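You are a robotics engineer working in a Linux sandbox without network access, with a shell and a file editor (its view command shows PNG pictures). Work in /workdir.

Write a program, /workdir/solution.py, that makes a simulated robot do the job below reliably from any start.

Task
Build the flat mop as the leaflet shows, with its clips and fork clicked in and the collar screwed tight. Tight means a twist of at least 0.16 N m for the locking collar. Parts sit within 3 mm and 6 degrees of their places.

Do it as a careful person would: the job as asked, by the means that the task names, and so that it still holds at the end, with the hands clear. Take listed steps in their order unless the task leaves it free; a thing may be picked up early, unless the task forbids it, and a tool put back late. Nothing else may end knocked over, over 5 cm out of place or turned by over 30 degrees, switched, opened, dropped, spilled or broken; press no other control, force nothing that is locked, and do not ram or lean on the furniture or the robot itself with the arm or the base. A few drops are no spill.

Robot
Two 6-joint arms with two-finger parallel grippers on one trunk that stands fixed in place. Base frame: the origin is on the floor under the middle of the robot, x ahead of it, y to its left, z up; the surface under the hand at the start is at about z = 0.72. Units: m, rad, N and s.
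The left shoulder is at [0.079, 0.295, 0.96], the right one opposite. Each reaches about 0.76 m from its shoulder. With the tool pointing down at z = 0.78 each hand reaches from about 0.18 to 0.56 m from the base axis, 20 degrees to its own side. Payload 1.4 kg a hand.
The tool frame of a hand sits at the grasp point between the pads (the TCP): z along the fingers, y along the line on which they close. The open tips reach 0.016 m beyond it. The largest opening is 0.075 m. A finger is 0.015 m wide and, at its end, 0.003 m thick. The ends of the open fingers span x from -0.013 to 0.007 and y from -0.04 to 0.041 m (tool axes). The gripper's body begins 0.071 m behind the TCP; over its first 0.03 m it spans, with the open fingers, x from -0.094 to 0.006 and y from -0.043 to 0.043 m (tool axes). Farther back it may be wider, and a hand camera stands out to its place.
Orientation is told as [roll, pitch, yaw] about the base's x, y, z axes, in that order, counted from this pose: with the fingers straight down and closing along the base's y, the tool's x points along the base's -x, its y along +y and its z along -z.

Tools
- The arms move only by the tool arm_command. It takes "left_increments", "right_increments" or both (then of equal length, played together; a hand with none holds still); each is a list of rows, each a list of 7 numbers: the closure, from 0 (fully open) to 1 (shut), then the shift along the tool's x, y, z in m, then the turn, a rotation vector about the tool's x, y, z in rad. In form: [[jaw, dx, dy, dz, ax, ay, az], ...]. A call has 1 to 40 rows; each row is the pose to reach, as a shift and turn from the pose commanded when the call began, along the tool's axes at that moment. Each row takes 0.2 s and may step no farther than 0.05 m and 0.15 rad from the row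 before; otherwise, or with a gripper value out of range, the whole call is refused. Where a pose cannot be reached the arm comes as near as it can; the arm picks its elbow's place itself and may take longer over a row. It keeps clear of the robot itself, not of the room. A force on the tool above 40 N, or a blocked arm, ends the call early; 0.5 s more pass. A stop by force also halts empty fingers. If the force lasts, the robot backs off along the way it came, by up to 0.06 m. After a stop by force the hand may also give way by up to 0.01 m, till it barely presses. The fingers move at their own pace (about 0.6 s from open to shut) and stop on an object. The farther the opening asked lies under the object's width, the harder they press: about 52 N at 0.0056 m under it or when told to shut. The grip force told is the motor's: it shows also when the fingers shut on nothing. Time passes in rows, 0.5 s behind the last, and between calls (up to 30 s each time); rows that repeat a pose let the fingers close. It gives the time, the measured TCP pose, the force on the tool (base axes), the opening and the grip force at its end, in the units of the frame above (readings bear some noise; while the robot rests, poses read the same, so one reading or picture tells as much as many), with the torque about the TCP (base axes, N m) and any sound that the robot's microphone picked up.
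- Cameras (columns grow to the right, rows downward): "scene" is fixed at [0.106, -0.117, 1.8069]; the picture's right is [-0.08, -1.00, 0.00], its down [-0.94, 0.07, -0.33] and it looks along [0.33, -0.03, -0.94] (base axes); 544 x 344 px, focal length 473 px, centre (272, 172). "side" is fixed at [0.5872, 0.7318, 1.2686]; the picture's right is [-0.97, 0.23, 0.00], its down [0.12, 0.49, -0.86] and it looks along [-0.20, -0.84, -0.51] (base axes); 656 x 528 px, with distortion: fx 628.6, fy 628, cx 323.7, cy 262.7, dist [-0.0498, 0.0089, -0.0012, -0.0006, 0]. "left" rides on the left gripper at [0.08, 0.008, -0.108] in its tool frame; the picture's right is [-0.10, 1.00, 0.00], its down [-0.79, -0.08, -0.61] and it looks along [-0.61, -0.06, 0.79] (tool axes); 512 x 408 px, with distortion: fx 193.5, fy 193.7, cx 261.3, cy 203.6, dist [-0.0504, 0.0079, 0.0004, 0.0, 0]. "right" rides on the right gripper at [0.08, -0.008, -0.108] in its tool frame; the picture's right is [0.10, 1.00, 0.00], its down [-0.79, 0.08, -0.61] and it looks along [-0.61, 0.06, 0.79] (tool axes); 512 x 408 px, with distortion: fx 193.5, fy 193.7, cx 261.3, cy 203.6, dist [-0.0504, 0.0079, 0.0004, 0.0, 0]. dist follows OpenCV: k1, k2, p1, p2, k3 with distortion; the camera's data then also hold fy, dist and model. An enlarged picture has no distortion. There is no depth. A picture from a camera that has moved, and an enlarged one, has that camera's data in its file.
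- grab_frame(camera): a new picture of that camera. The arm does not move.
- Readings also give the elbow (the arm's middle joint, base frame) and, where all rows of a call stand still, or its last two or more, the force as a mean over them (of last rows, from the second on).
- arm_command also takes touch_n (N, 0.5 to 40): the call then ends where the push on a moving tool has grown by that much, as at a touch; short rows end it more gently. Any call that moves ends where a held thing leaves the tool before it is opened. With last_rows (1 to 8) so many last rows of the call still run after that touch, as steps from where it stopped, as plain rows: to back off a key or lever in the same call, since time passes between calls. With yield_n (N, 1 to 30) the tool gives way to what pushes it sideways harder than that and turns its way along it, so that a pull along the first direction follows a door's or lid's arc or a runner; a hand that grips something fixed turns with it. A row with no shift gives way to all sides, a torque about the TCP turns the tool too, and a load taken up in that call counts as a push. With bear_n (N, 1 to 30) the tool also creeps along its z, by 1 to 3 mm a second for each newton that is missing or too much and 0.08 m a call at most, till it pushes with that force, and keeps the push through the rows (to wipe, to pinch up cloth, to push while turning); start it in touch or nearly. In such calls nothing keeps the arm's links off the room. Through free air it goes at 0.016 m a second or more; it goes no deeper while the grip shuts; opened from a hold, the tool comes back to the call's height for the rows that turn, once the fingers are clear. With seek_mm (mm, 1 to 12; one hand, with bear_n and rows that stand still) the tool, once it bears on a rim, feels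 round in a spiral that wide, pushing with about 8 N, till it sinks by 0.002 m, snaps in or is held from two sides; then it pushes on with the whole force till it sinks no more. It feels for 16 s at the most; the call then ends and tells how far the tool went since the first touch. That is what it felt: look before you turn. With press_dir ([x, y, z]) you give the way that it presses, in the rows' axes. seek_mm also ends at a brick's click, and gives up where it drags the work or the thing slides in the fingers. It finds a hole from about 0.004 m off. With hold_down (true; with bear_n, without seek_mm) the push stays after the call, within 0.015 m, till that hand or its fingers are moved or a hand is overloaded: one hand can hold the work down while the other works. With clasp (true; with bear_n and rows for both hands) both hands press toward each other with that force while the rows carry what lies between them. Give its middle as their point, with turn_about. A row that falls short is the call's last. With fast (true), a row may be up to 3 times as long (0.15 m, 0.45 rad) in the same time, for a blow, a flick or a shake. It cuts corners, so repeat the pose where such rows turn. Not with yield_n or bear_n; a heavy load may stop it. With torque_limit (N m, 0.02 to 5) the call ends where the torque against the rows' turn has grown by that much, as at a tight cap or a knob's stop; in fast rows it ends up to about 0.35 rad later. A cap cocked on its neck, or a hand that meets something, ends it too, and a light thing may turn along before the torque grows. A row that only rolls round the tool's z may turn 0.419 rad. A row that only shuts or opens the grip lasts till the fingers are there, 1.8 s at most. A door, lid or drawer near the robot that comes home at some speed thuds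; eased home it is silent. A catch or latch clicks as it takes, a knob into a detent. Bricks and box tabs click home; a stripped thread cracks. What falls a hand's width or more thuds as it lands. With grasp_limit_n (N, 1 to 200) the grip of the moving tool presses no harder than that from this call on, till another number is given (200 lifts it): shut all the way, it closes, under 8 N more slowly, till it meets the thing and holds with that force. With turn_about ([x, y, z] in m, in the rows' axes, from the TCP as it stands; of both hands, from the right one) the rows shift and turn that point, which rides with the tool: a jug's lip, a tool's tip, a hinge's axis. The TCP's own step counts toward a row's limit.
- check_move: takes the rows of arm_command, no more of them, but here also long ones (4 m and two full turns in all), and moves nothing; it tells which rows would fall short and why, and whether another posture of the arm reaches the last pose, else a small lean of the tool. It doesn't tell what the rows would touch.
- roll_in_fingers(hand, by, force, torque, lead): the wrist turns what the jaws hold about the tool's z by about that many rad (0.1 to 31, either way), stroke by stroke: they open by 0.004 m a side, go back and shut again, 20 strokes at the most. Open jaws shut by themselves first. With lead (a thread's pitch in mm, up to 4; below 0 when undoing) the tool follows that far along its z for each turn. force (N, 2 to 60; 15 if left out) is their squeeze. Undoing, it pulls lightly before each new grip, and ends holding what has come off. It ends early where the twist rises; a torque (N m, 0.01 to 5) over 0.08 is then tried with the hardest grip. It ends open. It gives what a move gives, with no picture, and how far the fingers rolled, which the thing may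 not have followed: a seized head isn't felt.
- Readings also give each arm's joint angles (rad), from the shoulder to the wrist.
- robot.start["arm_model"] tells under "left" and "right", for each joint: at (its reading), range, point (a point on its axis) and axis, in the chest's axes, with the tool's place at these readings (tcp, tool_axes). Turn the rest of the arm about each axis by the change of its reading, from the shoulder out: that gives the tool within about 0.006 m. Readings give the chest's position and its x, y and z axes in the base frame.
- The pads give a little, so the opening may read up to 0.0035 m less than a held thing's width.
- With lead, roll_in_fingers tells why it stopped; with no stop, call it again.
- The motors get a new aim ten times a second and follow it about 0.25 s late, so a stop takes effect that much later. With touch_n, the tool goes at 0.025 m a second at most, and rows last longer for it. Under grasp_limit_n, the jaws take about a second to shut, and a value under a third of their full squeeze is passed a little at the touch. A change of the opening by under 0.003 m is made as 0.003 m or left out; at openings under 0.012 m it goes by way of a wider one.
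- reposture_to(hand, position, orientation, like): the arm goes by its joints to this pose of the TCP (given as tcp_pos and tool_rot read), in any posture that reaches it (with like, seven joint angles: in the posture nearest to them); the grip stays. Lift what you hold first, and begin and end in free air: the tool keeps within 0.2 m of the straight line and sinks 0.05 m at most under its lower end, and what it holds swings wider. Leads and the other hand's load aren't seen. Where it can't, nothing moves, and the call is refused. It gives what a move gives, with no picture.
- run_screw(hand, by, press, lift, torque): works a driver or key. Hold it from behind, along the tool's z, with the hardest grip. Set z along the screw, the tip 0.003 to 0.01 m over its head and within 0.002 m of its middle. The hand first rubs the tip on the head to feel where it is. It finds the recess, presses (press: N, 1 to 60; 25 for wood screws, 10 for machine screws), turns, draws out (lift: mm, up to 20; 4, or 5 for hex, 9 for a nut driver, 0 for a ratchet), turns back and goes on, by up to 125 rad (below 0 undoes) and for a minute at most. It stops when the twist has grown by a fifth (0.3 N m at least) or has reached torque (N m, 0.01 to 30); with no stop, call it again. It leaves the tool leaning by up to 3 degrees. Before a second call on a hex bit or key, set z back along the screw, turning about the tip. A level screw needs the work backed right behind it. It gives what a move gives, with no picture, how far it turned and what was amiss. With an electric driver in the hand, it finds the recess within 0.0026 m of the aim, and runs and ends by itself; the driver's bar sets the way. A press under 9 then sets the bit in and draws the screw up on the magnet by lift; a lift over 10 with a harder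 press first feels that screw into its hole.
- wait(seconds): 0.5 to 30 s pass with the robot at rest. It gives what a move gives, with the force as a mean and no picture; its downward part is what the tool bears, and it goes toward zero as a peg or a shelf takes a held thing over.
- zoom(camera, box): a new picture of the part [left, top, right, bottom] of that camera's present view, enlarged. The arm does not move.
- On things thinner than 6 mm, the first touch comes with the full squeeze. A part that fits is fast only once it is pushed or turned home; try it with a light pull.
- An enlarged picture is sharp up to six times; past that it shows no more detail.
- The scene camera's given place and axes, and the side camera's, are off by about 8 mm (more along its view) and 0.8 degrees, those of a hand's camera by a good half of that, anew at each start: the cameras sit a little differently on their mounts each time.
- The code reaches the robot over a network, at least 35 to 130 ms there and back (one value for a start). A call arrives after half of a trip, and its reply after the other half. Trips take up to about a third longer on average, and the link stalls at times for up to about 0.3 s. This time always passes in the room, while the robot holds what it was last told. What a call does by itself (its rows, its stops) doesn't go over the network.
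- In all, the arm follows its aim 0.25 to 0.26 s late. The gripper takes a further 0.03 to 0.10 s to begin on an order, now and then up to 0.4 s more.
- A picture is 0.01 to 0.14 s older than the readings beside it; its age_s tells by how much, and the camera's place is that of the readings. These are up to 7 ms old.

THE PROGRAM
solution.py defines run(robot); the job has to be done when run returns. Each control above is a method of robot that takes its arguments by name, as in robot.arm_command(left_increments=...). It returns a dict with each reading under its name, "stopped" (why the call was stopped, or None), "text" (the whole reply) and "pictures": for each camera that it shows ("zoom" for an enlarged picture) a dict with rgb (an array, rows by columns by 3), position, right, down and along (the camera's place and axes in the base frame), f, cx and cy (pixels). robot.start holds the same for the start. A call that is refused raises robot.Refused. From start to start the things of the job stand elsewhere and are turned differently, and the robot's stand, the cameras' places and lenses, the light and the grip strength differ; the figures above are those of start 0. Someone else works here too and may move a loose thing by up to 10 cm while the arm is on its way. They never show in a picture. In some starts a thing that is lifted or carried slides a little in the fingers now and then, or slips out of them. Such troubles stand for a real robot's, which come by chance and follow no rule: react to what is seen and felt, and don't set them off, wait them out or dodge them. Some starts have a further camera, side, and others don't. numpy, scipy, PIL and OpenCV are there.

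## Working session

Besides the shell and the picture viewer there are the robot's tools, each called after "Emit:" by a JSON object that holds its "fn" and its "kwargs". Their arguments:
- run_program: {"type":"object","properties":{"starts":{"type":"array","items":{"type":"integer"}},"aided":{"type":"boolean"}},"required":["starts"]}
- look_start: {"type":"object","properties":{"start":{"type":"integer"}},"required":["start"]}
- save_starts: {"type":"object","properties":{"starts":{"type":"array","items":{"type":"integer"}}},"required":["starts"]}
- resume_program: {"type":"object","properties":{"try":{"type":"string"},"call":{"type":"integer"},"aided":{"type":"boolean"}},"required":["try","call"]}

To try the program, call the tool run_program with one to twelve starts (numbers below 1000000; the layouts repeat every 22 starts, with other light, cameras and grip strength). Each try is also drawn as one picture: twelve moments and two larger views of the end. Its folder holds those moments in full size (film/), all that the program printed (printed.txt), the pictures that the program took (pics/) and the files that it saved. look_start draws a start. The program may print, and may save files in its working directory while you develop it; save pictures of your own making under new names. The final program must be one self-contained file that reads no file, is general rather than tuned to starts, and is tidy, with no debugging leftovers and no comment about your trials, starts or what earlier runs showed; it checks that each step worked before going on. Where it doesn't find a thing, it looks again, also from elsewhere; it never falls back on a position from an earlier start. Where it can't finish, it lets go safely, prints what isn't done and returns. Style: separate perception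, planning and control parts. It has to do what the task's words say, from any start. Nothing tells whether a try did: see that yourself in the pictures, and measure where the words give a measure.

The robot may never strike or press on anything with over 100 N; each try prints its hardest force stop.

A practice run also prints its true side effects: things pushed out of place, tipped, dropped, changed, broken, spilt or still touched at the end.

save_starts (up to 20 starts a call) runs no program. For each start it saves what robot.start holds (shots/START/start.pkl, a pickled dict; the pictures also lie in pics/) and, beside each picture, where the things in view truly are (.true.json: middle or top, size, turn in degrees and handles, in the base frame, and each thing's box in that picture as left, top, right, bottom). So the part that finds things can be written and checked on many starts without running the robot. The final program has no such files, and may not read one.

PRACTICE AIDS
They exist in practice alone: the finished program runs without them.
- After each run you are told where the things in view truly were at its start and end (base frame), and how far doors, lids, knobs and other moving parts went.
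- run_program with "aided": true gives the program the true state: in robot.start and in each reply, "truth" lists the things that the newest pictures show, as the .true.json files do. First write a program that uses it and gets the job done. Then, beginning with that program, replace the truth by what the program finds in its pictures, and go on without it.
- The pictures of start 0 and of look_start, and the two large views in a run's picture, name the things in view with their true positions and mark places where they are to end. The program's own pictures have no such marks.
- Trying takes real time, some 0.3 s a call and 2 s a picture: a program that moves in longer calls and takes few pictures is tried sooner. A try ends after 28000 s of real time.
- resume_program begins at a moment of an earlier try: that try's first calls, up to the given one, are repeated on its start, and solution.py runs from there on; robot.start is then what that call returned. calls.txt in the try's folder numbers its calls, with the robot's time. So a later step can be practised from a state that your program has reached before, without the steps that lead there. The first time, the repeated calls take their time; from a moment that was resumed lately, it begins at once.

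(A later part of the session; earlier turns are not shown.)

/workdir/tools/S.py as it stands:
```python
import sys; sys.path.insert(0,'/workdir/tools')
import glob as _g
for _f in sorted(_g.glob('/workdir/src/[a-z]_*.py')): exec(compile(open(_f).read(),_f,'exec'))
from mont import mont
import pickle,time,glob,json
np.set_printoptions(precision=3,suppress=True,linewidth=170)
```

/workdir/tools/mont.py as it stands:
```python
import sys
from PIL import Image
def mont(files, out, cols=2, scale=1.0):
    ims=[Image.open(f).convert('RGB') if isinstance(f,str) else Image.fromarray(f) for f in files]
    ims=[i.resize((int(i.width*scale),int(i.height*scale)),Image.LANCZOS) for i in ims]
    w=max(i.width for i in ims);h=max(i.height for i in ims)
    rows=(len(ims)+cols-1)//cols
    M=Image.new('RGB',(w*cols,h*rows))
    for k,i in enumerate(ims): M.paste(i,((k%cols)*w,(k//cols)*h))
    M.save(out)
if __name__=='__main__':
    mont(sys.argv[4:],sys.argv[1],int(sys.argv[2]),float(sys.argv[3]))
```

Emit:
{"fn": "run_program", "kwargs": {"starts": [1,3], "aided": true}}

```text
start 1: the program ran to its end; ended at 112 s after 90 calls; force stops 0; side effects: none; picture: runs/009_start1/film.png
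truly, at the start (base frame, m): mop plate middle [0.397, 0.024, 0.729], turned 4.0 degrees; handle socket middle [0.461, -0.096, 0.759], turned -173.0 degrees; pivot pin middle [0.461, -0.404, 0.728], turned -160.0 degrees; handle tube middle [0.426, -0.32, 0.834], turned -110.0 degrees; cloth clip middle [0.517, -0.094, 0.73], turned -105.0 degrees; cloth clip middle [0.4, 0.238, 0.73], turned 35.0 degrees; cloth clip middle [0.58, -0.03, 0.73], turned 121.0 degrees; cloth clip middle [0.587, -0.136, 0.73], turned 141.0 degrees; swivel fork middle [0.578, 0.166, 0.736], turned 140.0 degrees; locking collar middle [0.562, -0.285, 0.733], turned -62.0 degrees; handle stand middle [0.426, -0.32, 0.745], turned -110.0 degrees
truly, at the end (base frame, m): mop plate middle [0.397, 0.024, 0.729], turned 4.0 degrees; handle socket middle [0.461, -0.096, 0.759], turned -173.0 degrees; pivot pin middle [0.461, -0.404, 0.728], turned -160.0 degrees; handle tube middle [0.426, -0.32, 0.834], turned -110.0 degrees; cloth clip middle [0.517, -0.094, 0.73], turned -105.0 degrees; cloth clip middle [0.4, 0.238, 0.73], turned 35.0 degrees; cloth clip middle [0.58, -0.03, 0.73], turned 121.0 degrees; cloth clip middle [0.587, -0.136, 0.73], turned 141.0 degrees; swivel fork middle [0.578, 0.166, 0.736], turned 140.0 degrees; locking collar middle [0.562, -0.285, 0.733], turned -62.0 degrees; handle stand middle [0.426, -0.32, 0.745], turned -110.0 degrees; brown card box right lid wing middle [0.432, 0.421, 0.721], turned to 0.0 degrees (shut 90.0, open 0.0); brown card box lid flap middle [0.533, 0.325, 0.721], turned to 0.0 degrees (shut 90.0, open 0.0)
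truly, parts that move: brown card box right lid wing turns from 90 (shut) to 0 (open) degrees: 0 at the start, 0 to 0 on the way, 0 at the end; brown card box lid flap turns from 90 (shut) to 0 (open) degrees: 0 at the start, 0 to 0 on the way, 0 at the end; brown card box lid turns from 90 (shut) to 0 (open) degrees: 0 at the start, 0 to 0 on the way, 0 at the end; brown card box left lid wing turns from 90 (shut) to 0 (open) degrees: 0 at the start, 0 to 0 on the way, 0 at the end; brown card box right back ear turns from 90 (shut) to 0 (open) degrees: 0 at the start, 0 to 0 on the way, 0 at the end; brown card box back wall turns from 90 (shut) to 0 (open) degrees: -0 at the start, -0 to -0 on the way, -0 at the end
left 2 None [-0.01  -0.006  0.002  0.005 -0.005 -0.006]
right 2 None [-0.002 -0.002 -0.002  0.007 -0.003 -0.001]

start 3: the program ran to its end; ended at 118 s after 88 calls; force stops 0; side effects: none; picture: runs/009_start3/film.png
truly, at the start (base frame, m): mop plate middle [0.403, -0.062, 0.729], turned 23.0 degrees; handle socket middle [0.653, -0.113, 0.759], turned -150.0 degrees; pivot pin middle [0.33, -0.218, 0.728], turned 58.0 degrees; handle tube middle [0.451, -0.297, 0.834], turned -61.0 degrees; cloth clip middle [0.364, 0.097, 0.73], turned 165.0 degrees; cloth clip middle [0.349, 0.241, 0.73], turned -179.0 degrees; cloth clip middle [0.501, 0.12, 0.73], turned 24.0 degrees; cloth clip middle [0.586, 0.044, 0.73], turned -141.0 degrees; swivel fork middle [0.517, 0.207, 0.736], turned -153.0 degrees; locking collar middle [0.637, -0.04, 0.733], turned -137.0 degrees; handle stand middle [0.451, -0.297, 0.745], turned -61.0 degrees; brown card box lid flap middle [0.533, 0.375, 0.721], turned to 0.0 degrees (shut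 90.0, open 0.0); brown card box right lid wing middle [0.432, 0.471, 0.721], turned to 0.0 degrees (shut 90.0, open 0.0)
truly, at the end (base frame, m): mop plate middle [0.403, -0.062, 0.729], turned 23.0 degrees; handle socket middle [0.653, -0.113, 0.759], turned -150.0 degrees; pivot pin middle [0.33, -0.218, 0.728], turned 58.0 degrees; handle tube middle [0.451, -0.297, 0.834], turned -61.0 degrees; cloth clip middle [0.364, 0.097, 0.73], turned 165.0 degrees; cloth clip middle [0.349, 0.241, 0.73], turned -179.0 degrees; cloth clip middle [0.501, 0.12, 0.73], turned 24.0 degrees; cloth clip middle [0.586, 0.044, 0.73], turned -141.0 degrees; swivel fork middle [0.517, 0.207, 0.736], turned -153.0 degrees; locking collar middle [0.637, -0.04, 0.733], turned -137.0 degrees; handle stand middle [0.451, -0.297, 0.745], turned -61.0 degrees; brown card box right lid wing middle [0.432, 0.471, 0.721], turned to 0.0 degrees (shut 90.0, open 0.0); brown card box lid flap middle [0.533, 0.375, 0.721], turned to 0.0 degrees (shut 90.0, open 0.0)
truly, parts that move: brown card box lid flap turns from 90 (shut) to 0 (open) degrees: 0 at the start, 0 to 0 on the way, 0 at the end; brown card box right lid wing turns from 90 (shut) to 0 (open) degrees: 0 at the start, 0 to 0 on the way, 0 at the end; brown card box lid turns from 90 (shut) to 0 (open) degrees: 0 at the start, 0 to 0 on the way, 0 at the end; brown card box right back ear turns from 90 (shut) to 0 (open) degrees: 0 at the start, 0 to 0 on the way, 0 at the end; brown card box left lid wing turns from 90 (shut) to 0 (open) degrees: 0 at the start, 0 to 0 on the way, 0 at the end; brown card box back wall turns from 90 (shut) to 0 (open) degrees: -0 at the start, -0 to -0 on the way, -0 at the end
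left 2 None [-0.008 -0.     0.001 -0.001 -0.003 -0.008]
right 2 None [ 0.012  0.003 -0.003  0.     0.004  0.006]
```

Emit:
{"fn": "run_program", "kwargs": {"starts": [2,5,9,11,14,15,17,18], "aided": true}}

```text
start 2: the program ran to its end; ended at 104 s after 88 calls; force stops 0; side effects: none; picture: runs/010_start2/film.png
truly, at the start (base frame, m): mop plate middle [0.344, -0.077, 0.729], turned 164.0 degrees; handle socket middle [0.305, -0.205, 0.759], turned -100.0 degrees; pivot pin middle [0.41, 0.112, 0.728], turned -94.0 degrees; handle tube middle [0.563, -0.331, 0.834], turned -55.0 degrees; cloth clip middle [0.443, 0.187, 0.73], turned 107.0 degrees; cloth clip middle [0.54, -0.062, 0.73], turned -99.0 degrees; cloth clip middle [0.506, 0.059, 0.73], turned -36.0 degrees; cloth clip middle [0.643, 0.147, 0.73], turned -79.0 degrees; swivel fork middle [0.727, 0.165, 0.736], turned 65.0 degrees; locking collar middle [0.342, -0.33, 0.733], turned -22.0 degrees; brown card box lid flap middle [0.533, 0.325, 0.721], turned to 0.0 degrees (shut 90.0, open 0.0); brown card box right lid wing middle [0.432, 0.421, 0.721], turned to 0.0 degrees (shut 90.0, open 0.0); brown card box lid middle [0.533, 0.424, 0.721], turned to 0.0 degrees (shut 90.0, open 0.0); brown card box right back ear middle [0.422, 0.528, 0.721], turned to 0.0 degrees (shut 90.0, open 0.0); brown card box left lid wing middle [0.634, 0.421, 0.721], turned to 0.0 degrees (shut 90.0, open 0.0)
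truly, at the end (base frame, m): mop plate middle [0.344, -0.077, 0.729], turned 164.0 degrees; handle socket middle [0.305, -0.205, 0.759], turned -100.0 degrees; pivot pin middle [0.41, 0.112, 0.728], turned -94.0 degrees; handle tube middle [0.563, -0.331, 0.834], turned -55.0 degrees; cloth clip middle [0.443, 0.187, 0.73], turned 107.0 degrees; cloth clip middle [0.54, -0.062, 0.73], turned -99.0 degrees; cloth clip middle [0.506, 0.059, 0.73], turned -36.0 degrees; cloth clip middle [0.643, 0.147, 0.73], turned -79.0 degrees; swivel fork middle [0.727, 0.165, 0.736], turned 65.0 degrees; locking collar middle [0.342, -0.33, 0.733], turned -22.0 degrees; brown card box right lid wing middle [0.432, 0.421, 0.721], turned to 0.0 degrees (shut 90.0, open 0.0); brown card box lid flap middle [0.533, 0.325, 0.721], turned to 0.0 degrees (shut 90.0, open 0.0); handle stand middle [0.563, -0.331, 0.745], turned -55.0 degrees
truly, parts that move: brown card box lid flap turns from 90 (shut) to 0 (open) degrees: 0 at the start, 0 to 0 on the way, 0 at the end; brown card box right lid wing turns from 90 (shut) to 0 (open) degrees: 0 at the start, 0 to 0 on the way, 0 at the end; brown card box lid turns from 90 (shut) to 0 (open) degrees: 0 at the start, 0 to 0 on the way, 0 at the end; brown card box right back ear turns from 90 (shut) to 0 (open) degrees: 0 at the start, 0 to 0 on the way, 0 at the end; brown card box left lid wing turns from 90 (shut) to 0 (open) degrees: 0 at the start, 0 to 0 on the way, 0 at the end; brown card box back wall turns from 90 (shut) to 0 (open) degrees: -0 at the start, -0 to -0 on the way, -0 at the end; brown card box left back ear turns from 90 (shut) to 0 (open) degrees: 0 at the start, 0 to 0 on the way, 0 at the end
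left 2 None [ 0.007 -0.006 -0.     0.004  0.005  0.   ]
right 2 None [-0.001  0.002 -0.005  0.003 -0.002  0.003]

start 5: the program ran to its end; ended at 107 s after 84 calls; force stops 0; side effects: none; picture: runs/010_start5/film.png
truly, at the start (base frame, m): mop plate middle [0.41, -0.107, 0.729], turned -168.0 degrees; handle socket middle [0.645, -0.304, 0.759], turned -56.0 degrees; pivot pin middle [0.613, -0.089, 0.728], turned -143.0 degrees; handle tube middle [0.481, -0.281, 0.834], turned -56.0 degrees; cloth clip middle [0.5, 0.135, 0.73], turned -147.0 degrees; cloth clip middle [0.541, 0.057, 0.73], turned 12.0 degrees; cloth clip middle [0.621, 0.057, 0.73], turned -107.0 degrees; cloth clip middle [0.575, 0.197, 0.73], turned -5.0 degrees; swivel fork middle [0.367, 0.061, 0.736], turned 71.0 degrees; locking collar middle [0.305, -0.239, 0.733], turned -25.0 degrees; brown card box right back ear middle [0.422, 0.578, 0.721], turned to 0.0 degrees (shut 90.0, open 0.0); brown card box right lid wing middle [0.432, 0.471, 0.721], turned to 0.0 degrees (shut 90.0, open 0.0); brown card box right side middle [0.422, 0.687, 0.721], turned to 0.0 degrees (shut 90.0, open 0.0); brown card box lid middle [0.533, 0.474, 0.721], turned to 0.0 degrees (shut 90.0, open 0.0); brown card box back wall middle [0.533, 0.578, 0.721], turned to -0.0 degrees (shut 90.0, open 0.0); brown card box lid flap middle [0.533, 0.375, 0.721], turned to 0.0 degrees (shut 90.0, open 0.0)
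truly, at the end (base frame, m): mop plate middle [0.41, -0.107, 0.729], turned -168.0 degrees; handle socket middle [0.645, -0.304, 0.759], turned -56.0 degrees; pivot pin middle [0.613, -0.089, 0.728], turned -143.0 degrees; handle tube middle [0.481, -0.281, 0.834], turned -56.0 degrees; cloth clip middle [0.5, 0.135, 0.73], turned -147.0 degrees; cloth clip middle [0.541, 0.057, 0.73], turned 12.0 degrees; cloth clip middle [0.621, 0.057, 0.73], turned -107.0 degrees; cloth clip middle [0.575, 0.197, 0.73], turned -5.0 degrees; swivel fork middle [0.367, 0.061, 0.736], turned 71.0 degrees; locking collar middle [0.305, -0.239, 0.733], turned -25.0 degrees; handle stand middle [0.481, -0.281, 0.745], turned -56.0 degrees; brown card box right lid wing middle [0.432, 0.471, 0.721], turned to 0.0 degrees (shut 90.0, open 0.0); brown card box lid flap middle [0.533, 0.375, 0.721], turned to 0.0 degrees (shut 90.0, open 0.0)
truly, parts that move: brown card box right back ear turns from 90 (shut) to 0 (open) degrees: 0 at the start, 0 to 0 on the way, 0 at the end; brown card box right lid wing turns from 90 (shut) to 0 (open) degrees: 0 at the start, 0 to 0 on the way, 0 at the end; brown card box right side turns from 90 (shut) to 0 (open) degrees: 0 at the start, 0 to 0 on the way, 0 at the end; brown card box lid turns from 90 (shut) to 0 (open) degrees: 0 at the start, 0 to 0 on the way, 0 at the end; brown card box back wall turns from 90 (shut) to 0 (open) degrees: -0 at the start, -0 to -0 on the way, -0 at the end; brown card box lid flap turns from 90 (shut) to 0 (open) degrees: 0 at the start, 0 to 0 on the way, 0 at the end; brown card box left lid wing turns from 90 (shut) to 0 (open) degrees: 0 at the start, 0 to 0 on the way, 0 at the end; brown card box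 left back ear turns from 90 (shut) to 0 (open) degrees: 0 at the start, 0 to 0 on the way, 0 at the end
left 2 None [-0.001  0.006 -0.011  0.009 -0.002  0.003]
right 2 None [-0.003  0.002 -0.002  0.003 -0.002 -0.005]
no look right socket
no look right socket

start 9: the program ran to its end; ended at 86 s after 72 calls; force stops 0; side effects: none; picture: runs/010_start9/film.png
truly, at the start (base frame, m): mop plate middle [0.349, -0.416, 0.729], turned -74.0 degrees; handle socket middle [0.532, -0.322, 0.759], turned -126.0 degrees; pivot pin middle [0.479, -0.39, 0.728], turned -84.0 degrees; handle tube middle [0.538, -0.509, 0.834], turned -92.0 degrees; cloth clip middle [0.366, -0.18, 0.73], turned 18.0 degrees; cloth clip middle [0.54, -0.169, 0.73], turned 156.0 degrees; cloth clip middle [0.621, -0.262, 0.73], turned 28.0 degrees; cloth clip middle [0.349, -0.102, 0.73], turned 5.0 degrees; swivel fork middle [0.559, 0.054, 0.736], turned -9.0 degrees; locking collar middle [0.589, -0.41, 0.733], turned 11.0 degrees; brown card box right back ear middle [0.422, 0.378, 0.721], turned to 0.0 degrees (shut 90.0, open 0.0); brown card box right lid wing middle [0.432, 0.271, 0.721], turned to 0.0 degrees (shut 90.0, open 0.0); brown card box right side middle [0.422, 0.487, 0.721], turned to 0.0 degrees (shut 90.0, open 0.0); brown card box back wall middle [0.533, 0.378, 0.721], turned to -0.0 degrees (shut 90.0, open 0.0); brown card box lid middle [0.533, 0.274, 0.721], turned to 0.0 degrees (shut 90.0, open 0.0); brown card box middle [0.533, 0.487, 0.721], turned 180.0 degrees
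truly, at the end (base frame, m): mop plate middle [0.349, -0.416, 0.729], turned -74.0 degrees; handle socket middle [0.532, -0.322, 0.759], turned -126.0 degrees; pivot pin middle [0.479, -0.39, 0.728], turned -84.0 degrees; handle tube middle [0.538, -0.509, 0.834], turned -92.0 degrees; cloth clip middle [0.366, -0.18, 0.73], turned 18.0 degrees; cloth clip middle [0.54, -0.169, 0.73], turned 156.0 degrees; cloth clip middle [0.621, -0.262, 0.73], turned 28.0 degrees; cloth clip middle [0.349, -0.102, 0.73], turned 5.0 degrees; swivel fork middle [0.559, 0.054, 0.736], turned -9.0 degrees; locking collar middle [0.589, -0.41, 0.733], turned 11.0 degrees; brown card box right lid wing middle [0.432, 0.271, 0.721], turned to 0.0 degrees (shut 90.0, open 0.0); brown card box right back ear middle [0.422, 0.378, 0.721], turned to 0.0 degrees (shut 90.0, open 0.0); brown card box lid middle [0.533, 0.274, 0.721], turned to 0.0 degrees (shut 90.0, open 0.0); brown card box lid flap middle [0.533, 0.175, 0.721], turned to 0.0 degrees (shut 90.0, open 0.0); brown card box right side middle [0.422, 0.487, 0.721], turned to 0.0 degrees (shut 90.0, open 0.0); brown card box back wall middle [0.533, 0.378, 0.721], turned to -0.0 degrees (shut 90.0, open 0.0)
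truly, parts that move: brown card box right back ear turns from 90 (shut) to 0 (open) degrees: 0 at the start, 0 to 0 on the way, 0 at the end; brown card box right lid wing turns from 90 (shut) to 0 (open) degrees: 0 at the start, 0 to 0 on the way, 0 at the end; brown card box right side turns from 90 (shut) to 0 (open) degrees: 0 at the start, 0 to 0 on the way, 0 at the end; brown card box back wall turns from 90 (shut) to 0 (open) degrees: -0 at the start, -0 to -0 on the way, -0 at the end; brown card box lid turns from 90 (shut) to 0 (open) degrees: 0 at the start, 0 to 0 on the way, 0 at the end; brown card box lid flap turns from 90 (shut) to 0 (open) degrees: 0 at the start, 0 to 0 on the way, 0 at the end; brown card box left lid wing turns from 90 (shut) to 0 (open) degrees: 0 at the start, 0 to 0 on the way, 0 at the end; brown card box left back ear turns from 90 (shut) to 0 (open) degrees: 0 at the start, 0 to 0 on the way, 0 at the end
left 2 None [ 0.003  0.009 -0.007  0.005  0.002  0.003]
right 2 None [-0.008 -0.    -0.003 -0.001 -0.008 -0.008]
no look left plate
no look left plate
no look left plate
no look left plate
no look left plate
no look right collar

start 11: the program ran to its end; ended at 108 s after 87 calls; force stops 0; side effects: none; picture: runs/010_start11/film.png
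truly, at the start (base frame, m): mop plate middle [0.487, -0.126, 0.729], turned 3.0 degrees; handle socket middle [0.414, -0.275, 0.759], turned 55.0 degrees; pivot pin middle [0.487, -0.262, 0.728], turned 123.0 degrees; handle tube middle [0.532, -0.391, 0.834], turned -70.0 degrees; cloth clip middle [0.533, -0.023, 0.73], turned -131.0 degrees; cloth clip middle [0.455, 0.165, 0.73], turned -172.0 degrees; cloth clip middle [0.455, -0.004, 0.73], turned -124.0 degrees; cloth clip middle [0.71, 0.095, 0.73], turned 50.0 degrees; swivel fork middle [0.63, 0.086, 0.736], turned 49.0 degrees; locking collar middle [0.295, -0.412, 0.733], turned 42.0 degrees; handle stand middle [0.532, -0.391, 0.745], turned -70.0 degrees; brown card box lid flap middle [0.533, 0.275, 0.721], turned to 0.0 degrees (shut 90.0, open 0.0); brown card box right lid wing middle [0.432, 0.371, 0.721], turned to 0.0 degrees (shut 90.0, open 0.0); brown card box lid middle [0.533, 0.374, 0.721], turned to 0.0 degrees (shut 90.0, open 0.0)
truly, at the end (base frame, m): mop plate middle [0.487, -0.126, 0.729], turned 3.0 degrees; handle socket middle [0.414, -0.275, 0.759], turned 55.0 degrees; pivot pin middle [0.487, -0.262, 0.728], turned 123.0 degrees; handle tube middle [0.532, -0.391, 0.834], turned -70.0 degrees; cloth clip middle [0.533, -0.023, 0.73], turned -131.0 degrees; cloth clip middle [0.455, 0.165, 0.73], turned -172.0 degrees; cloth clip middle [0.455, -0.004, 0.73], turned -124.0 degrees; cloth clip middle [0.71, 0.095, 0.73], turned 50.0 degrees; swivel fork middle [0.63, 0.086, 0.736], turned 49.0 degrees; locking collar middle [0.295, -0.412, 0.733], turned 42.0 degrees; brown card box right lid wing middle [0.432, 0.371, 0.721], turned to 0.0 degrees (shut 90.0, open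 0.0); brown card box lid flap middle [0.533, 0.275, 0.721], turned to 0.0 degrees (shut 90.0, open 0.0); brown card box right back ear middle [0.422, 0.478, 0.721], turned to 0.0 degrees (shut 90.0, open 0.0); handle stand middle [0.532, -0.391, 0.745], turned -70.0 degrees; brown card box lid middle [0.533, 0.374, 0.721], turned to 0.0 degrees (shut 90.0, open 0.0)
truly, parts that move: brown card box lid flap turns from 90 (shut) to 0 (open) degrees: 0 at the start, 0 to 0 on the way, 0 at the end; brown card box right lid wing turns from 90 (shut) to 0 (open) degrees: 0 at the start, 0 to 0 on the way, 0 at the end; brown card box lid turns from 90 (shut) to 0 (open) degrees: 0 at the start, 0 to 0 on the way, 0 at the end; brown card box right back ear turns from 90 (shut) to 0 (open) degrees: 0 at the start, 0 to 0 on the way, 0 at the end; brown card box left lid wing turns from 90 (shut) to 0 (open) degrees: 0 at the start, 0 to 0 on the way, 0 at the end; brown card box back wall turns from 90 (shut) to 0 (open) degrees: -0 at the start, -0 to -0 on the way, -0 at the end; brown card box left back ear turns from 90 (shut) to 0 (open) degrees: 0 at the start, 0 to 0 on the way, 0 at the end
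left 2 None [ 0.001 -0.002 -0.002  0.005  0.005  0.001]
right 2 None [ 0.003  0.009 -0.008  0.006  0.005  0.004]

start 14: the program ran to its end; ended at 123 s after 87 calls; force stops 0; side effects: none; picture: runs/010_start14/film.png
truly, at the start (base frame, m): mop plate middle [0.361, -0.063, 0.729], turned 101.0 degrees; handle socket middle [0.529, -0.49, 0.759], turned -115.0 degrees; pivot pin middle [0.513, -0.134, 0.728], turned -142.0 degrees; handle tube middle [0.581, -0.301, 0.834], turned -69.0 degrees; cloth clip middle [0.527, -0.202, 0.73], turned -1.0 degrees; cloth clip middle [0.624, -0.187, 0.73], turned 148.0 degrees; cloth clip middle [0.322, 0.168, 0.73], turned -55.0 degrees; cloth clip middle [0.701, -0.078, 0.73], turned 152.0 degrees; swivel fork middle [0.628, 0.168, 0.736], turned -105.0 degrees; locking collar middle [0.314, -0.265, 0.733], turned -151.0 degrees; brown card box lid flap middle [0.533, 0.275, 0.721], turned to 0.0 degrees (shut 90.0, open 0.0); brown card box right lid wing middle [0.432, 0.371, 0.721], turned to 0.0 degrees (shut 90.0, open 0.0); brown card box lid middle [0.533, 0.374, 0.721], turned to 0.0 degrees (shut 90.0, open 0.0); handle stand middle [0.581, -0.301, 0.745], turned -69.0 degrees
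truly, at the end (base frame, m): mop plate middle [0.361, -0.063, 0.729], turned 101.0 degrees; handle socket middle [0.529, -0.49, 0.759], turned -115.0 degrees; pivot pin middle [0.513, -0.134, 0.728], turned -142.0 degrees; handle tube middle [0.581, -0.301, 0.834], turned -69.0 degrees; cloth clip middle [0.527, -0.202, 0.73], turned -1.0 degrees; cloth clip middle [0.624, -0.187, 0.73], turned 148.0 degrees; cloth clip middle [0.322, 0.168, 0.73], turned -55.0 degrees; cloth clip middle [0.701, -0.078, 0.73], turned 152.0 degrees; swivel fork middle [0.628, 0.168, 0.736], turned -105.0 degrees; locking collar middle [0.314, -0.265, 0.733], turned -151.0 degrees; brown card box right lid wing middle [0.432, 0.371, 0.721], turned to 0.0 degrees (shut 90.0, open 0.0); brown card box right back ear middle [0.422, 0.478, 0.721], turned to 0.0 degrees (shut 90.0, open 0.0); brown card box lid flap middle [0.533, 0.275, 0.721], turned to 0.0 degrees (shut 90.0, open 0.0); brown card box lid middle [0.533, 0.374, 0.721], turned to 0.0 degrees (shut 90.0, open 0.0); handle stand middle [0.581, -0.301, 0.745], turned -69.0 degrees
truly, parts that move: brown card box lid flap turns from 90 (shut) to 0 (open) degrees: 0 at the start, 0 to 0 on the way, 0 at the end; brown card box right lid wing turns from 90 (shut) to 0 (open) degrees: 0 at the start, 0 to 0 on the way, 0 at the end; brown card box lid turns from 90 (shut) to 0 (open) degrees: 0 at the start, 0 to 0 on the way, 0 at the end; brown card box right back ear turns from 90 (shut) to 0 (open) degrees: 0 at the start, 0 to 0 on the way, 0 at the end; brown card box left lid wing turns from 90 (shut) to 0 (open) degrees: 0 at the start, 0 to 0 on the way, 0 at the end; brown card box back wall turns from 90 (shut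) to 0 (open) degrees: -0 at the start, -0 to -0 on the way, -0 at the end; brown card box left back ear turns from 90 (shut) to 0 (open) degrees: 0 at the start, 0 to 0 on the way, 0 at the end
left 2 None [-0.009  0.005 -0.005  0.005 -0.005 -0.007]
right 2 None [-0.006 -0.002 -0.003  0.006 -0.004 -0.003]
no look right clip

start 15: the program ran to its end; ended at 107 s after 88 calls; force stops 0; side effects: none; picture: runs/010_start15/film.png
truly, at the start (base frame, m): mop plate middle [0.336, -0.196, 0.729], turned 100.0 degrees; handle socket middle [0.271, -0.532, 0.759], turned 78.0 degrees; pivot pin middle [0.371, -0.461, 0.728], turned 5.0 degrees; handle tube middle [0.477, -0.374, 0.834], turned -86.0 degrees; cloth clip middle [0.535, -0.153, 0.73], turned -170.0 degrees; cloth clip middle [0.571, -0.287, 0.73], turned 52.0 degrees; cloth clip middle [0.496, -0.262, 0.73], turned -126.0 degrees; cloth clip middle [0.582, 0.065, 0.73], turned 173.0 degrees; swivel fork middle [0.459, -0.04, 0.736], turned -127.0 degrees; locking collar middle [0.401, -0.594, 0.733], turned -150.0 degrees; handle stand middle [0.477, -0.374, 0.745], turned -86.0 degrees; brown card box lid flap middle [0.533, 0.175, 0.721], turned to 0.0 degrees (shut 90.0, open 0.0); brown card box right lid wing middle [0.432, 0.271, 0.721], turned to 0.0 degrees (shut 90.0, open 0.0)
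truly, at the end (base frame, m): mop plate middle [0.336, -0.196, 0.729], turned 100.0 degrees; handle socket middle [0.271, -0.532, 0.759], turned 78.0 degrees; pivot pin middle [0.371, -0.461, 0.728], turned 5.0 degrees; handle tube middle [0.477, -0.374, 0.834], turned -86.0 degrees; cloth clip middle [0.535, -0.153, 0.73], turned -170.0 degrees; cloth clip middle [0.571, -0.287, 0.73], turned 52.0 degrees; cloth clip middle [0.496, -0.262, 0.73], turned -126.0 degrees; cloth clip middle [0.582, 0.065, 0.73], turned 173.0 degrees; swivel fork middle [0.459, -0.04, 0.736], turned -127.0 degrees; locking collar middle [0.401, -0.594, 0.733], turned -150.0 degrees; brown card box right lid wing middle [0.432, 0.271, 0.721], turned to 0.0 degrees (shut 90.0, open 0.0); brown card box right back ear middle [0.422, 0.378, 0.721], turned to 0.0 degrees (shut 90.0, open 0.0); handle stand middle [0.477, -0.374, 0.745], turned -86.0 degrees; brown card box lid middle [0.533, 0.274, 0.721], turned to 0.0 degrees (shut 90.0, open 0.0); brown card box right side middle [0.422, 0.487, 0.721], turned to 0.0 degrees (shut 90.0, open 0.0); brown card box lid flap middle [0.533, 0.175, 0.721], turned to 0.0 degrees (shut 90.0, open 0.0)
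truly, parts that move: brown card box lid flap turns from 90 (shut) to 0 (open) degrees: 0 at the start, 0 to 0 on the way, 0 at the end; brown card box right lid wing turns from 90 (shut) to 0 (open) degrees: 0 at the start, 0 to 0 on the way, 0 at the end; brown card box right back ear turns from 90 (shut) to 0 (open) degrees: 0 at the start, 0 to 0 on the way, 0 at the end; brown card box lid turns from 90 (shut) to 0 (open) degrees: 0 at the start, 0 to 0 on the way, 0 at the end; brown card box right side turns from 90 (shut) to 0 (open) degrees: 0 at the start, 0 to 0 on the way, 0 at the end; brown card box left lid wing turns from 90 (shut) to 0 (open) degrees: 0 at the start, 0 to 0 on the way, 0 at the end; brown card box back wall turns from 90 (shut) to 0 (open) degrees: -0 at the start, -0 to -0 on the way, -0 at the end; brown card box left back ear turns from 90 (shut) to 0 (open) degrees: 0 at the start, 0 to 0 on the way, 0 at the end
left 3 None [ 0.012  0.001 -0.008  0.01   0.008  0.005]
right 2 None [ 0.006 -0.     0.001  0.     0.003  0.007]

start 17: the program ran to its end; ended at 113 s after 88 calls; force stops 0; side effects: none; picture: runs/010_start17/film.png
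truly, at the start (base frame, m): mop plate middle [0.355, -0.061, 0.729], turned -108.0 degrees; handle socket middle [0.562, -0.376, 0.759], turned 77.0 degrees; pivot pin middle [0.651, 0.089, 0.728], turned -133.0 degrees; handle tube middle [0.604, -0.179, 0.834], turned -54.0 degrees; cloth clip middle [0.515, 0.02, 0.73], turned 121.0 degrees; cloth clip middle [0.376, 0.167, 0.73], turned 158.0 degrees; cloth clip middle [0.655, 0.177, 0.73], turned 112.0 degrees; cloth clip middle [0.514, 0.22, 0.73], turned 83.0 degrees; swivel fork middle [0.446, 0.163, 0.736], turned -55.0 degrees; locking collar middle [0.333, -0.279, 0.733], turned -98.0 degrees; brown card box lid flap middle [0.533, 0.375, 0.721], turned to 0.0 degrees (shut 90.0, open 0.0); brown card box right lid wing middle [0.432, 0.471, 0.721], turned to 0.0 degrees (shut 90.0, open 0.0); brown card box lid middle [0.533, 0.474, 0.721], turned to 0.0 degrees (shut 90.0, open 0.0); handle stand middle [0.604, -0.179, 0.745], turned -54.0 degrees
truly, at the end (base frame, m): mop plate middle [0.355, -0.061, 0.729], turned -108.0 degrees; handle socket middle [0.562, -0.376, 0.759], turned 77.0 degrees; pivot pin middle [0.651, 0.089, 0.728], turned -133.0 degrees; handle tube middle [0.604, -0.179, 0.834], turned -54.0 degrees; cloth clip middle [0.515, 0.02, 0.73], turned 121.0 degrees; cloth clip middle [0.376, 0.167, 0.73], turned 158.0 degrees; cloth clip middle [0.655, 0.177, 0.73], turned 112.0 degrees; cloth clip middle [0.514, 0.22, 0.73], turned 83.0 degrees; swivel fork middle [0.446, 0.163, 0.736], turned -55.0 degrees; locking collar middle [0.333, -0.279, 0.733], turned -98.0 degrees; brown card box right lid wing middle [0.432, 0.471, 0.721], turned to 0.0 degrees (shut 90.0, open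 0.0); brown card box lid flap middle [0.533, 0.375, 0.721], turned to 0.0 degrees (shut 90.0, open 0.0)
truly, parts that move: brown card box lid flap turns from 90 (shut) to 0 (open) degrees: 0 at the start, 0 to 0 on the way, 0 at the end; brown card box right lid wing turns from 90 (shut) to 0 (open) degrees: 0 at the start, 0 to 0 on the way, 0 at the end; brown card box lid turns from 90 (shut) to 0 (open) degrees: 0 at the start, 0 to 0 on the way, 0 at the end; brown card box left lid wing turns from 90 (shut) to 0 (open) degrees: 0 at the start, 0 to 0 on the way, 0 at the end; brown card box right back ear turns from 90 (shut) to 0 (open) degrees: 0 at the start, 0 to 0 on the way, 0 at the end; brown card box back wall turns from 90 (shut) to 0 (open) degrees: -0 at the start, -0 to -0 on the way, -0 at the end; brown card box left back ear turns from 90 (shut) to 0 (open) degrees: 0 at the start, 0 to 0 on the way, 0 at the end
left 2 None [ 0.002  0.008 -0.004  0.001  0.001 -0.002]
right 2 None [ 0.009 -0.008 -0.     0.007  0.009  0.009]

start 18: the program ran to its end; ended at 127 s after 89 calls; force stops 0; side effects: none; picture: runs/010_start18/film.png
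truly, at the start (base frame, m): mop plate middle [0.385, -0.1, 0.729], turned -82.0 degrees; handle socket middle [0.444, 0.133, 0.759], turned 97.0 degrees; pivot pin middle [0.337, 0.261, 0.728], turned -135.0 degrees; handle tube middle [0.523, -0.194, 0.834], turned -111.0 degrees; cloth clip middle [0.641, 0.208, 0.73], turned 152.0 degrees; cloth clip middle [0.56, 0.081, 0.73], turned -29.0 degrees; cloth clip middle [0.536, 0.243, 0.73], turned -160.0 degrees; cloth clip middle [0.37, 0.42, 0.73], turned -66.0 degrees; swivel fork middle [0.341, 0.116, 0.736], turned 115.0 degrees; locking collar middle [0.626, -0.009, 0.733], turned 86.0 degrees; handle stand middle [0.523, -0.194, 0.745], turned -111.0 degrees; brown card box lid flap middle [0.533, 0.475, 0.721], turned to 0.0 degrees (shut 90.0, open 0.0); brown card box right lid wing middle [0.432, 0.571, 0.721], turned to 0.0 degrees (shut 90.0, open 0.0)
truly, at the end (base frame, m): mop plate middle [0.385, -0.1, 0.729], turned -82.0 degrees; handle socket middle [0.444, 0.133, 0.759], turned 97.0 degrees; pivot pin middle [0.337, 0.261, 0.728], turned -135.0 degrees; handle tube middle [0.523, -0.194, 0.834], turned -111.0 degrees; cloth clip middle [0.641, 0.208, 0.73], turned 152.0 degrees; cloth clip middle [0.56, 0.081, 0.73], turned -29.0 degrees; cloth clip middle [0.536, 0.243, 0.73], turned -160.0 degrees; cloth clip middle [0.37, 0.42, 0.73], turned -66.0 degrees; swivel fork middle [0.341, 0.116, 0.736], turned 115.0 degrees; locking collar middle [0.626, -0.009, 0.733], turned 86.0 degrees; handle stand middle [0.523, -0.194, 0.745], turned -111.0 degrees
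truly, parts that move: brown card box lid flap turns from 90 (shut) to 0 (open) degrees: 0 at the start, 0 to 0 on the way, 0 at the end; brown card box right lid wing turns from 90 (shut) to 0 (open) degrees: 0 at the start, 0 to 0 on the way, 0 at the end; brown card box lid turns from 90 (shut) to 0 (open) degrees: 0 at the start, 0 to 0 on the way, 0 at the end; brown card box right back ear turns from 90 (shut) to 0 (open) degrees: 0 at the start, 0 to 0 on the way, 0 at the end; brown card box left lid wing turns from 90 (shut) to 0 (open) degrees: 0 at the start, 0 to 0 on the way, 0 at the end; brown card box back wall turns from 90 (shut) to 0 (open) degrees: -0 at the start, -0 to -0 on the way, -0 at the end
left 2 None [ 0.009  0.002 -0.003  0.002  0.009  0.003]
right 3 None [ 0.003 -0.001 -0.001  0.002  0.001  0.005]
```

```bash
cd /workdir/tools; cat > D.py <<'E'
from S import *
import os
def load(run): return pickle.load(open(run+'/log.pkl','rb'))
RUNS=sorted(glob.glob('/workdir/runs/009_*')+glob.glob('/workdir/runs/010_*'))
G=lambda a,g=0.65:((np.asarray(a)/255.)**g*255).astype(np.uint8)
E
python -c "
from D import *
st,log=load(RUNS[0])
print([(l['tag'],l['pic']['rgb'].shape[:2],round(l['pic']['f'])) for l in log if 'pic' in l][:24])
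print([np.round(np.array(l['pic']['along'])-log[0]['pic']['along'],3) for l in log[3:6]])
mont([G(l['pic']['rgb']) for l in log[:15]],'/workdir/view/a.png',5,0.55)
"
```

```text
[('wide', (344, 544), 313), ('wide', (408, 512), 194), ('wide', (408, 512), 194), ('survey', (344, 544), 586), ('survey', (344, 544), 586), ('survey', (344, 544), 586), ('survey', (344, 544), 586), ('survey', (344, 544), 586), ('survey', (344, 544), 586), ('survey', (410, 512), 317), ('survey', (410, 512), 326), ('survey', (410, 512), 317), ('survey', (410, 512), 317), ('survey', (410, 512), 326), ('survey', (410, 512), 317), ('fingers', (410, 512), 565), ('fingers', (410, 512), 565), ('fingers', (410, 512), 565), ('fingers', (410, 512), 565), ('plate', (410, 512), 214), ('plate', (410, 512), 267), ('plate', (410, 512), 251), ('plate', (410, 512), 243), ('plate', (410, 512), 238)]
[array([0., 0., 0.]), array([0., 0., 0.]), array([0., 0., 0.])]
```

View /workdir/view/a.png

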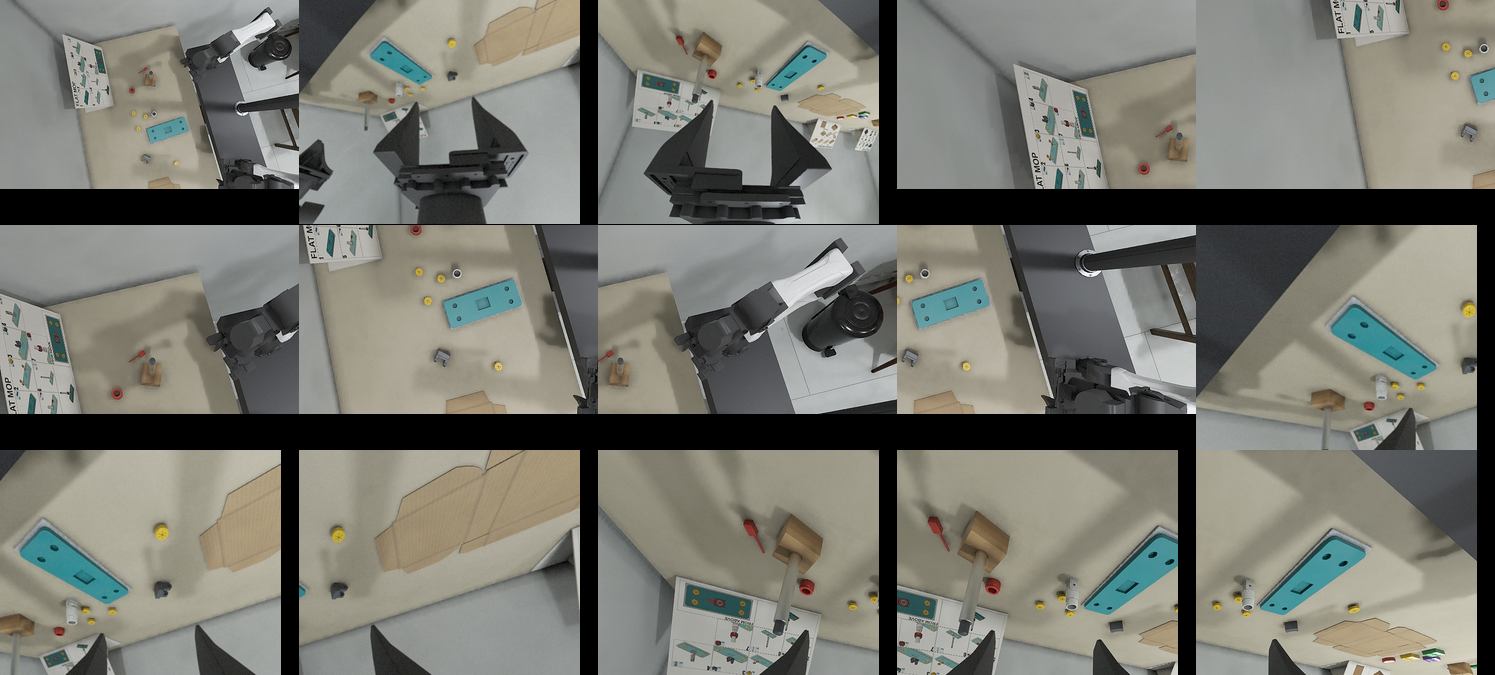

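```bash
cd /workdir/tools; python -c "
from D import *
ims=[]
for tag in ('socket','fork','tube'):
  for r in RUNS:
    st,log=load(r); L=[l for l in log if l['tag']==tag]
    if L: ims.append(L[0]['pic']['rgb'])
mont(ims,'/workdir/view/a.png',6,0.5)
for r in RUNS[:10]:
    st,log=load(r); o=[]
    for cam in('scene','right'):
      F=[]
      for l in log:
        if l.get('cam')==cam and l['tag']!='fingers':
            a=cv2.blur(l['pic']['rgb'].astype('f4'),(5,5))[::4,::4].reshape(-1,3); a=a[a[:,1]>40]; f=np.c_[np.log(a[:,0]/a[:,1]+1e-6),np.log(a[:,2]/a[:,1]+1e-6),a[:,1]]
            t=f[(f[:,0]-f[:,1]>0.12)&(f[:,0]-f[:,1]<0.6)]
            if len(t)>2000: F.append(np.median(t,0))
      F=np.array(F); o.append(f'{cam} {F.mean(0).round(3)} sd {F.std(0).round(3)}')
    print(r[-7:],*o)
"
```

```text
_start1 scene [  0.059  -0.186 106.4  ] sd [0.003 0.01  9.912] right [  0.038  -0.193 100.603] sd [ 0.003  0.01  12.569]
_start3 scene [ 0.087 -0.228 98.006] sd [0.032 0.07  7.928] right [ 0.123 -0.293 84.995] sd [0.017 0.035 8.013]
start11 scene [  0.057  -0.205 109.38 ] sd [ 0.002  0.007 10.012] right [ 0.024 -0.173 97.858] sd [ 0.003  0.009 12.024]
start14 scene [  0.128  -0.268 106.829] sd [ 0.025  0.076 17.455] right [ 0.111 -0.307 86.279] sd [0.014 0.035 9.478]
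start15 scene [  0.044  -0.199 109.329] sd [0.001 0.006 7.98 ] right [-0.004 -0.169 94.36 ] sd [ 0.002  0.008 10.674]
start17 scene [-0.001 -0.213 98.803] sd [ 0.003  0.011 11.877] right [  0.078  -0.257 100.215] sd [ 0.004  0.011 13.035]
start18 scene [  0.106  -0.231 101.023] sd [ 0.003  0.01  12.328] right [ 0.071 -0.208 87.924] sd [0.002 0.007 8.397]
_start2 scene [  0.095  -0.254 100.463] sd [0.023 0.056 7.855] right [ 0.102 -0.31  84.949] sd [0.018 0.045 8.488]
_start5 scene [ 0.126 -0.315 99.786] sd [ 0.024  0.073 13.955] right [ 0.125 -0.341 97.439] sd [ 0.02   0.042 11.315]
_start9 scene [ 0.05  -0.163 92.307] sd [0.001 0.006 7.125] right [ 0.029 -0.164 90.085] sd [ 0.004  0.01  11.509]
```

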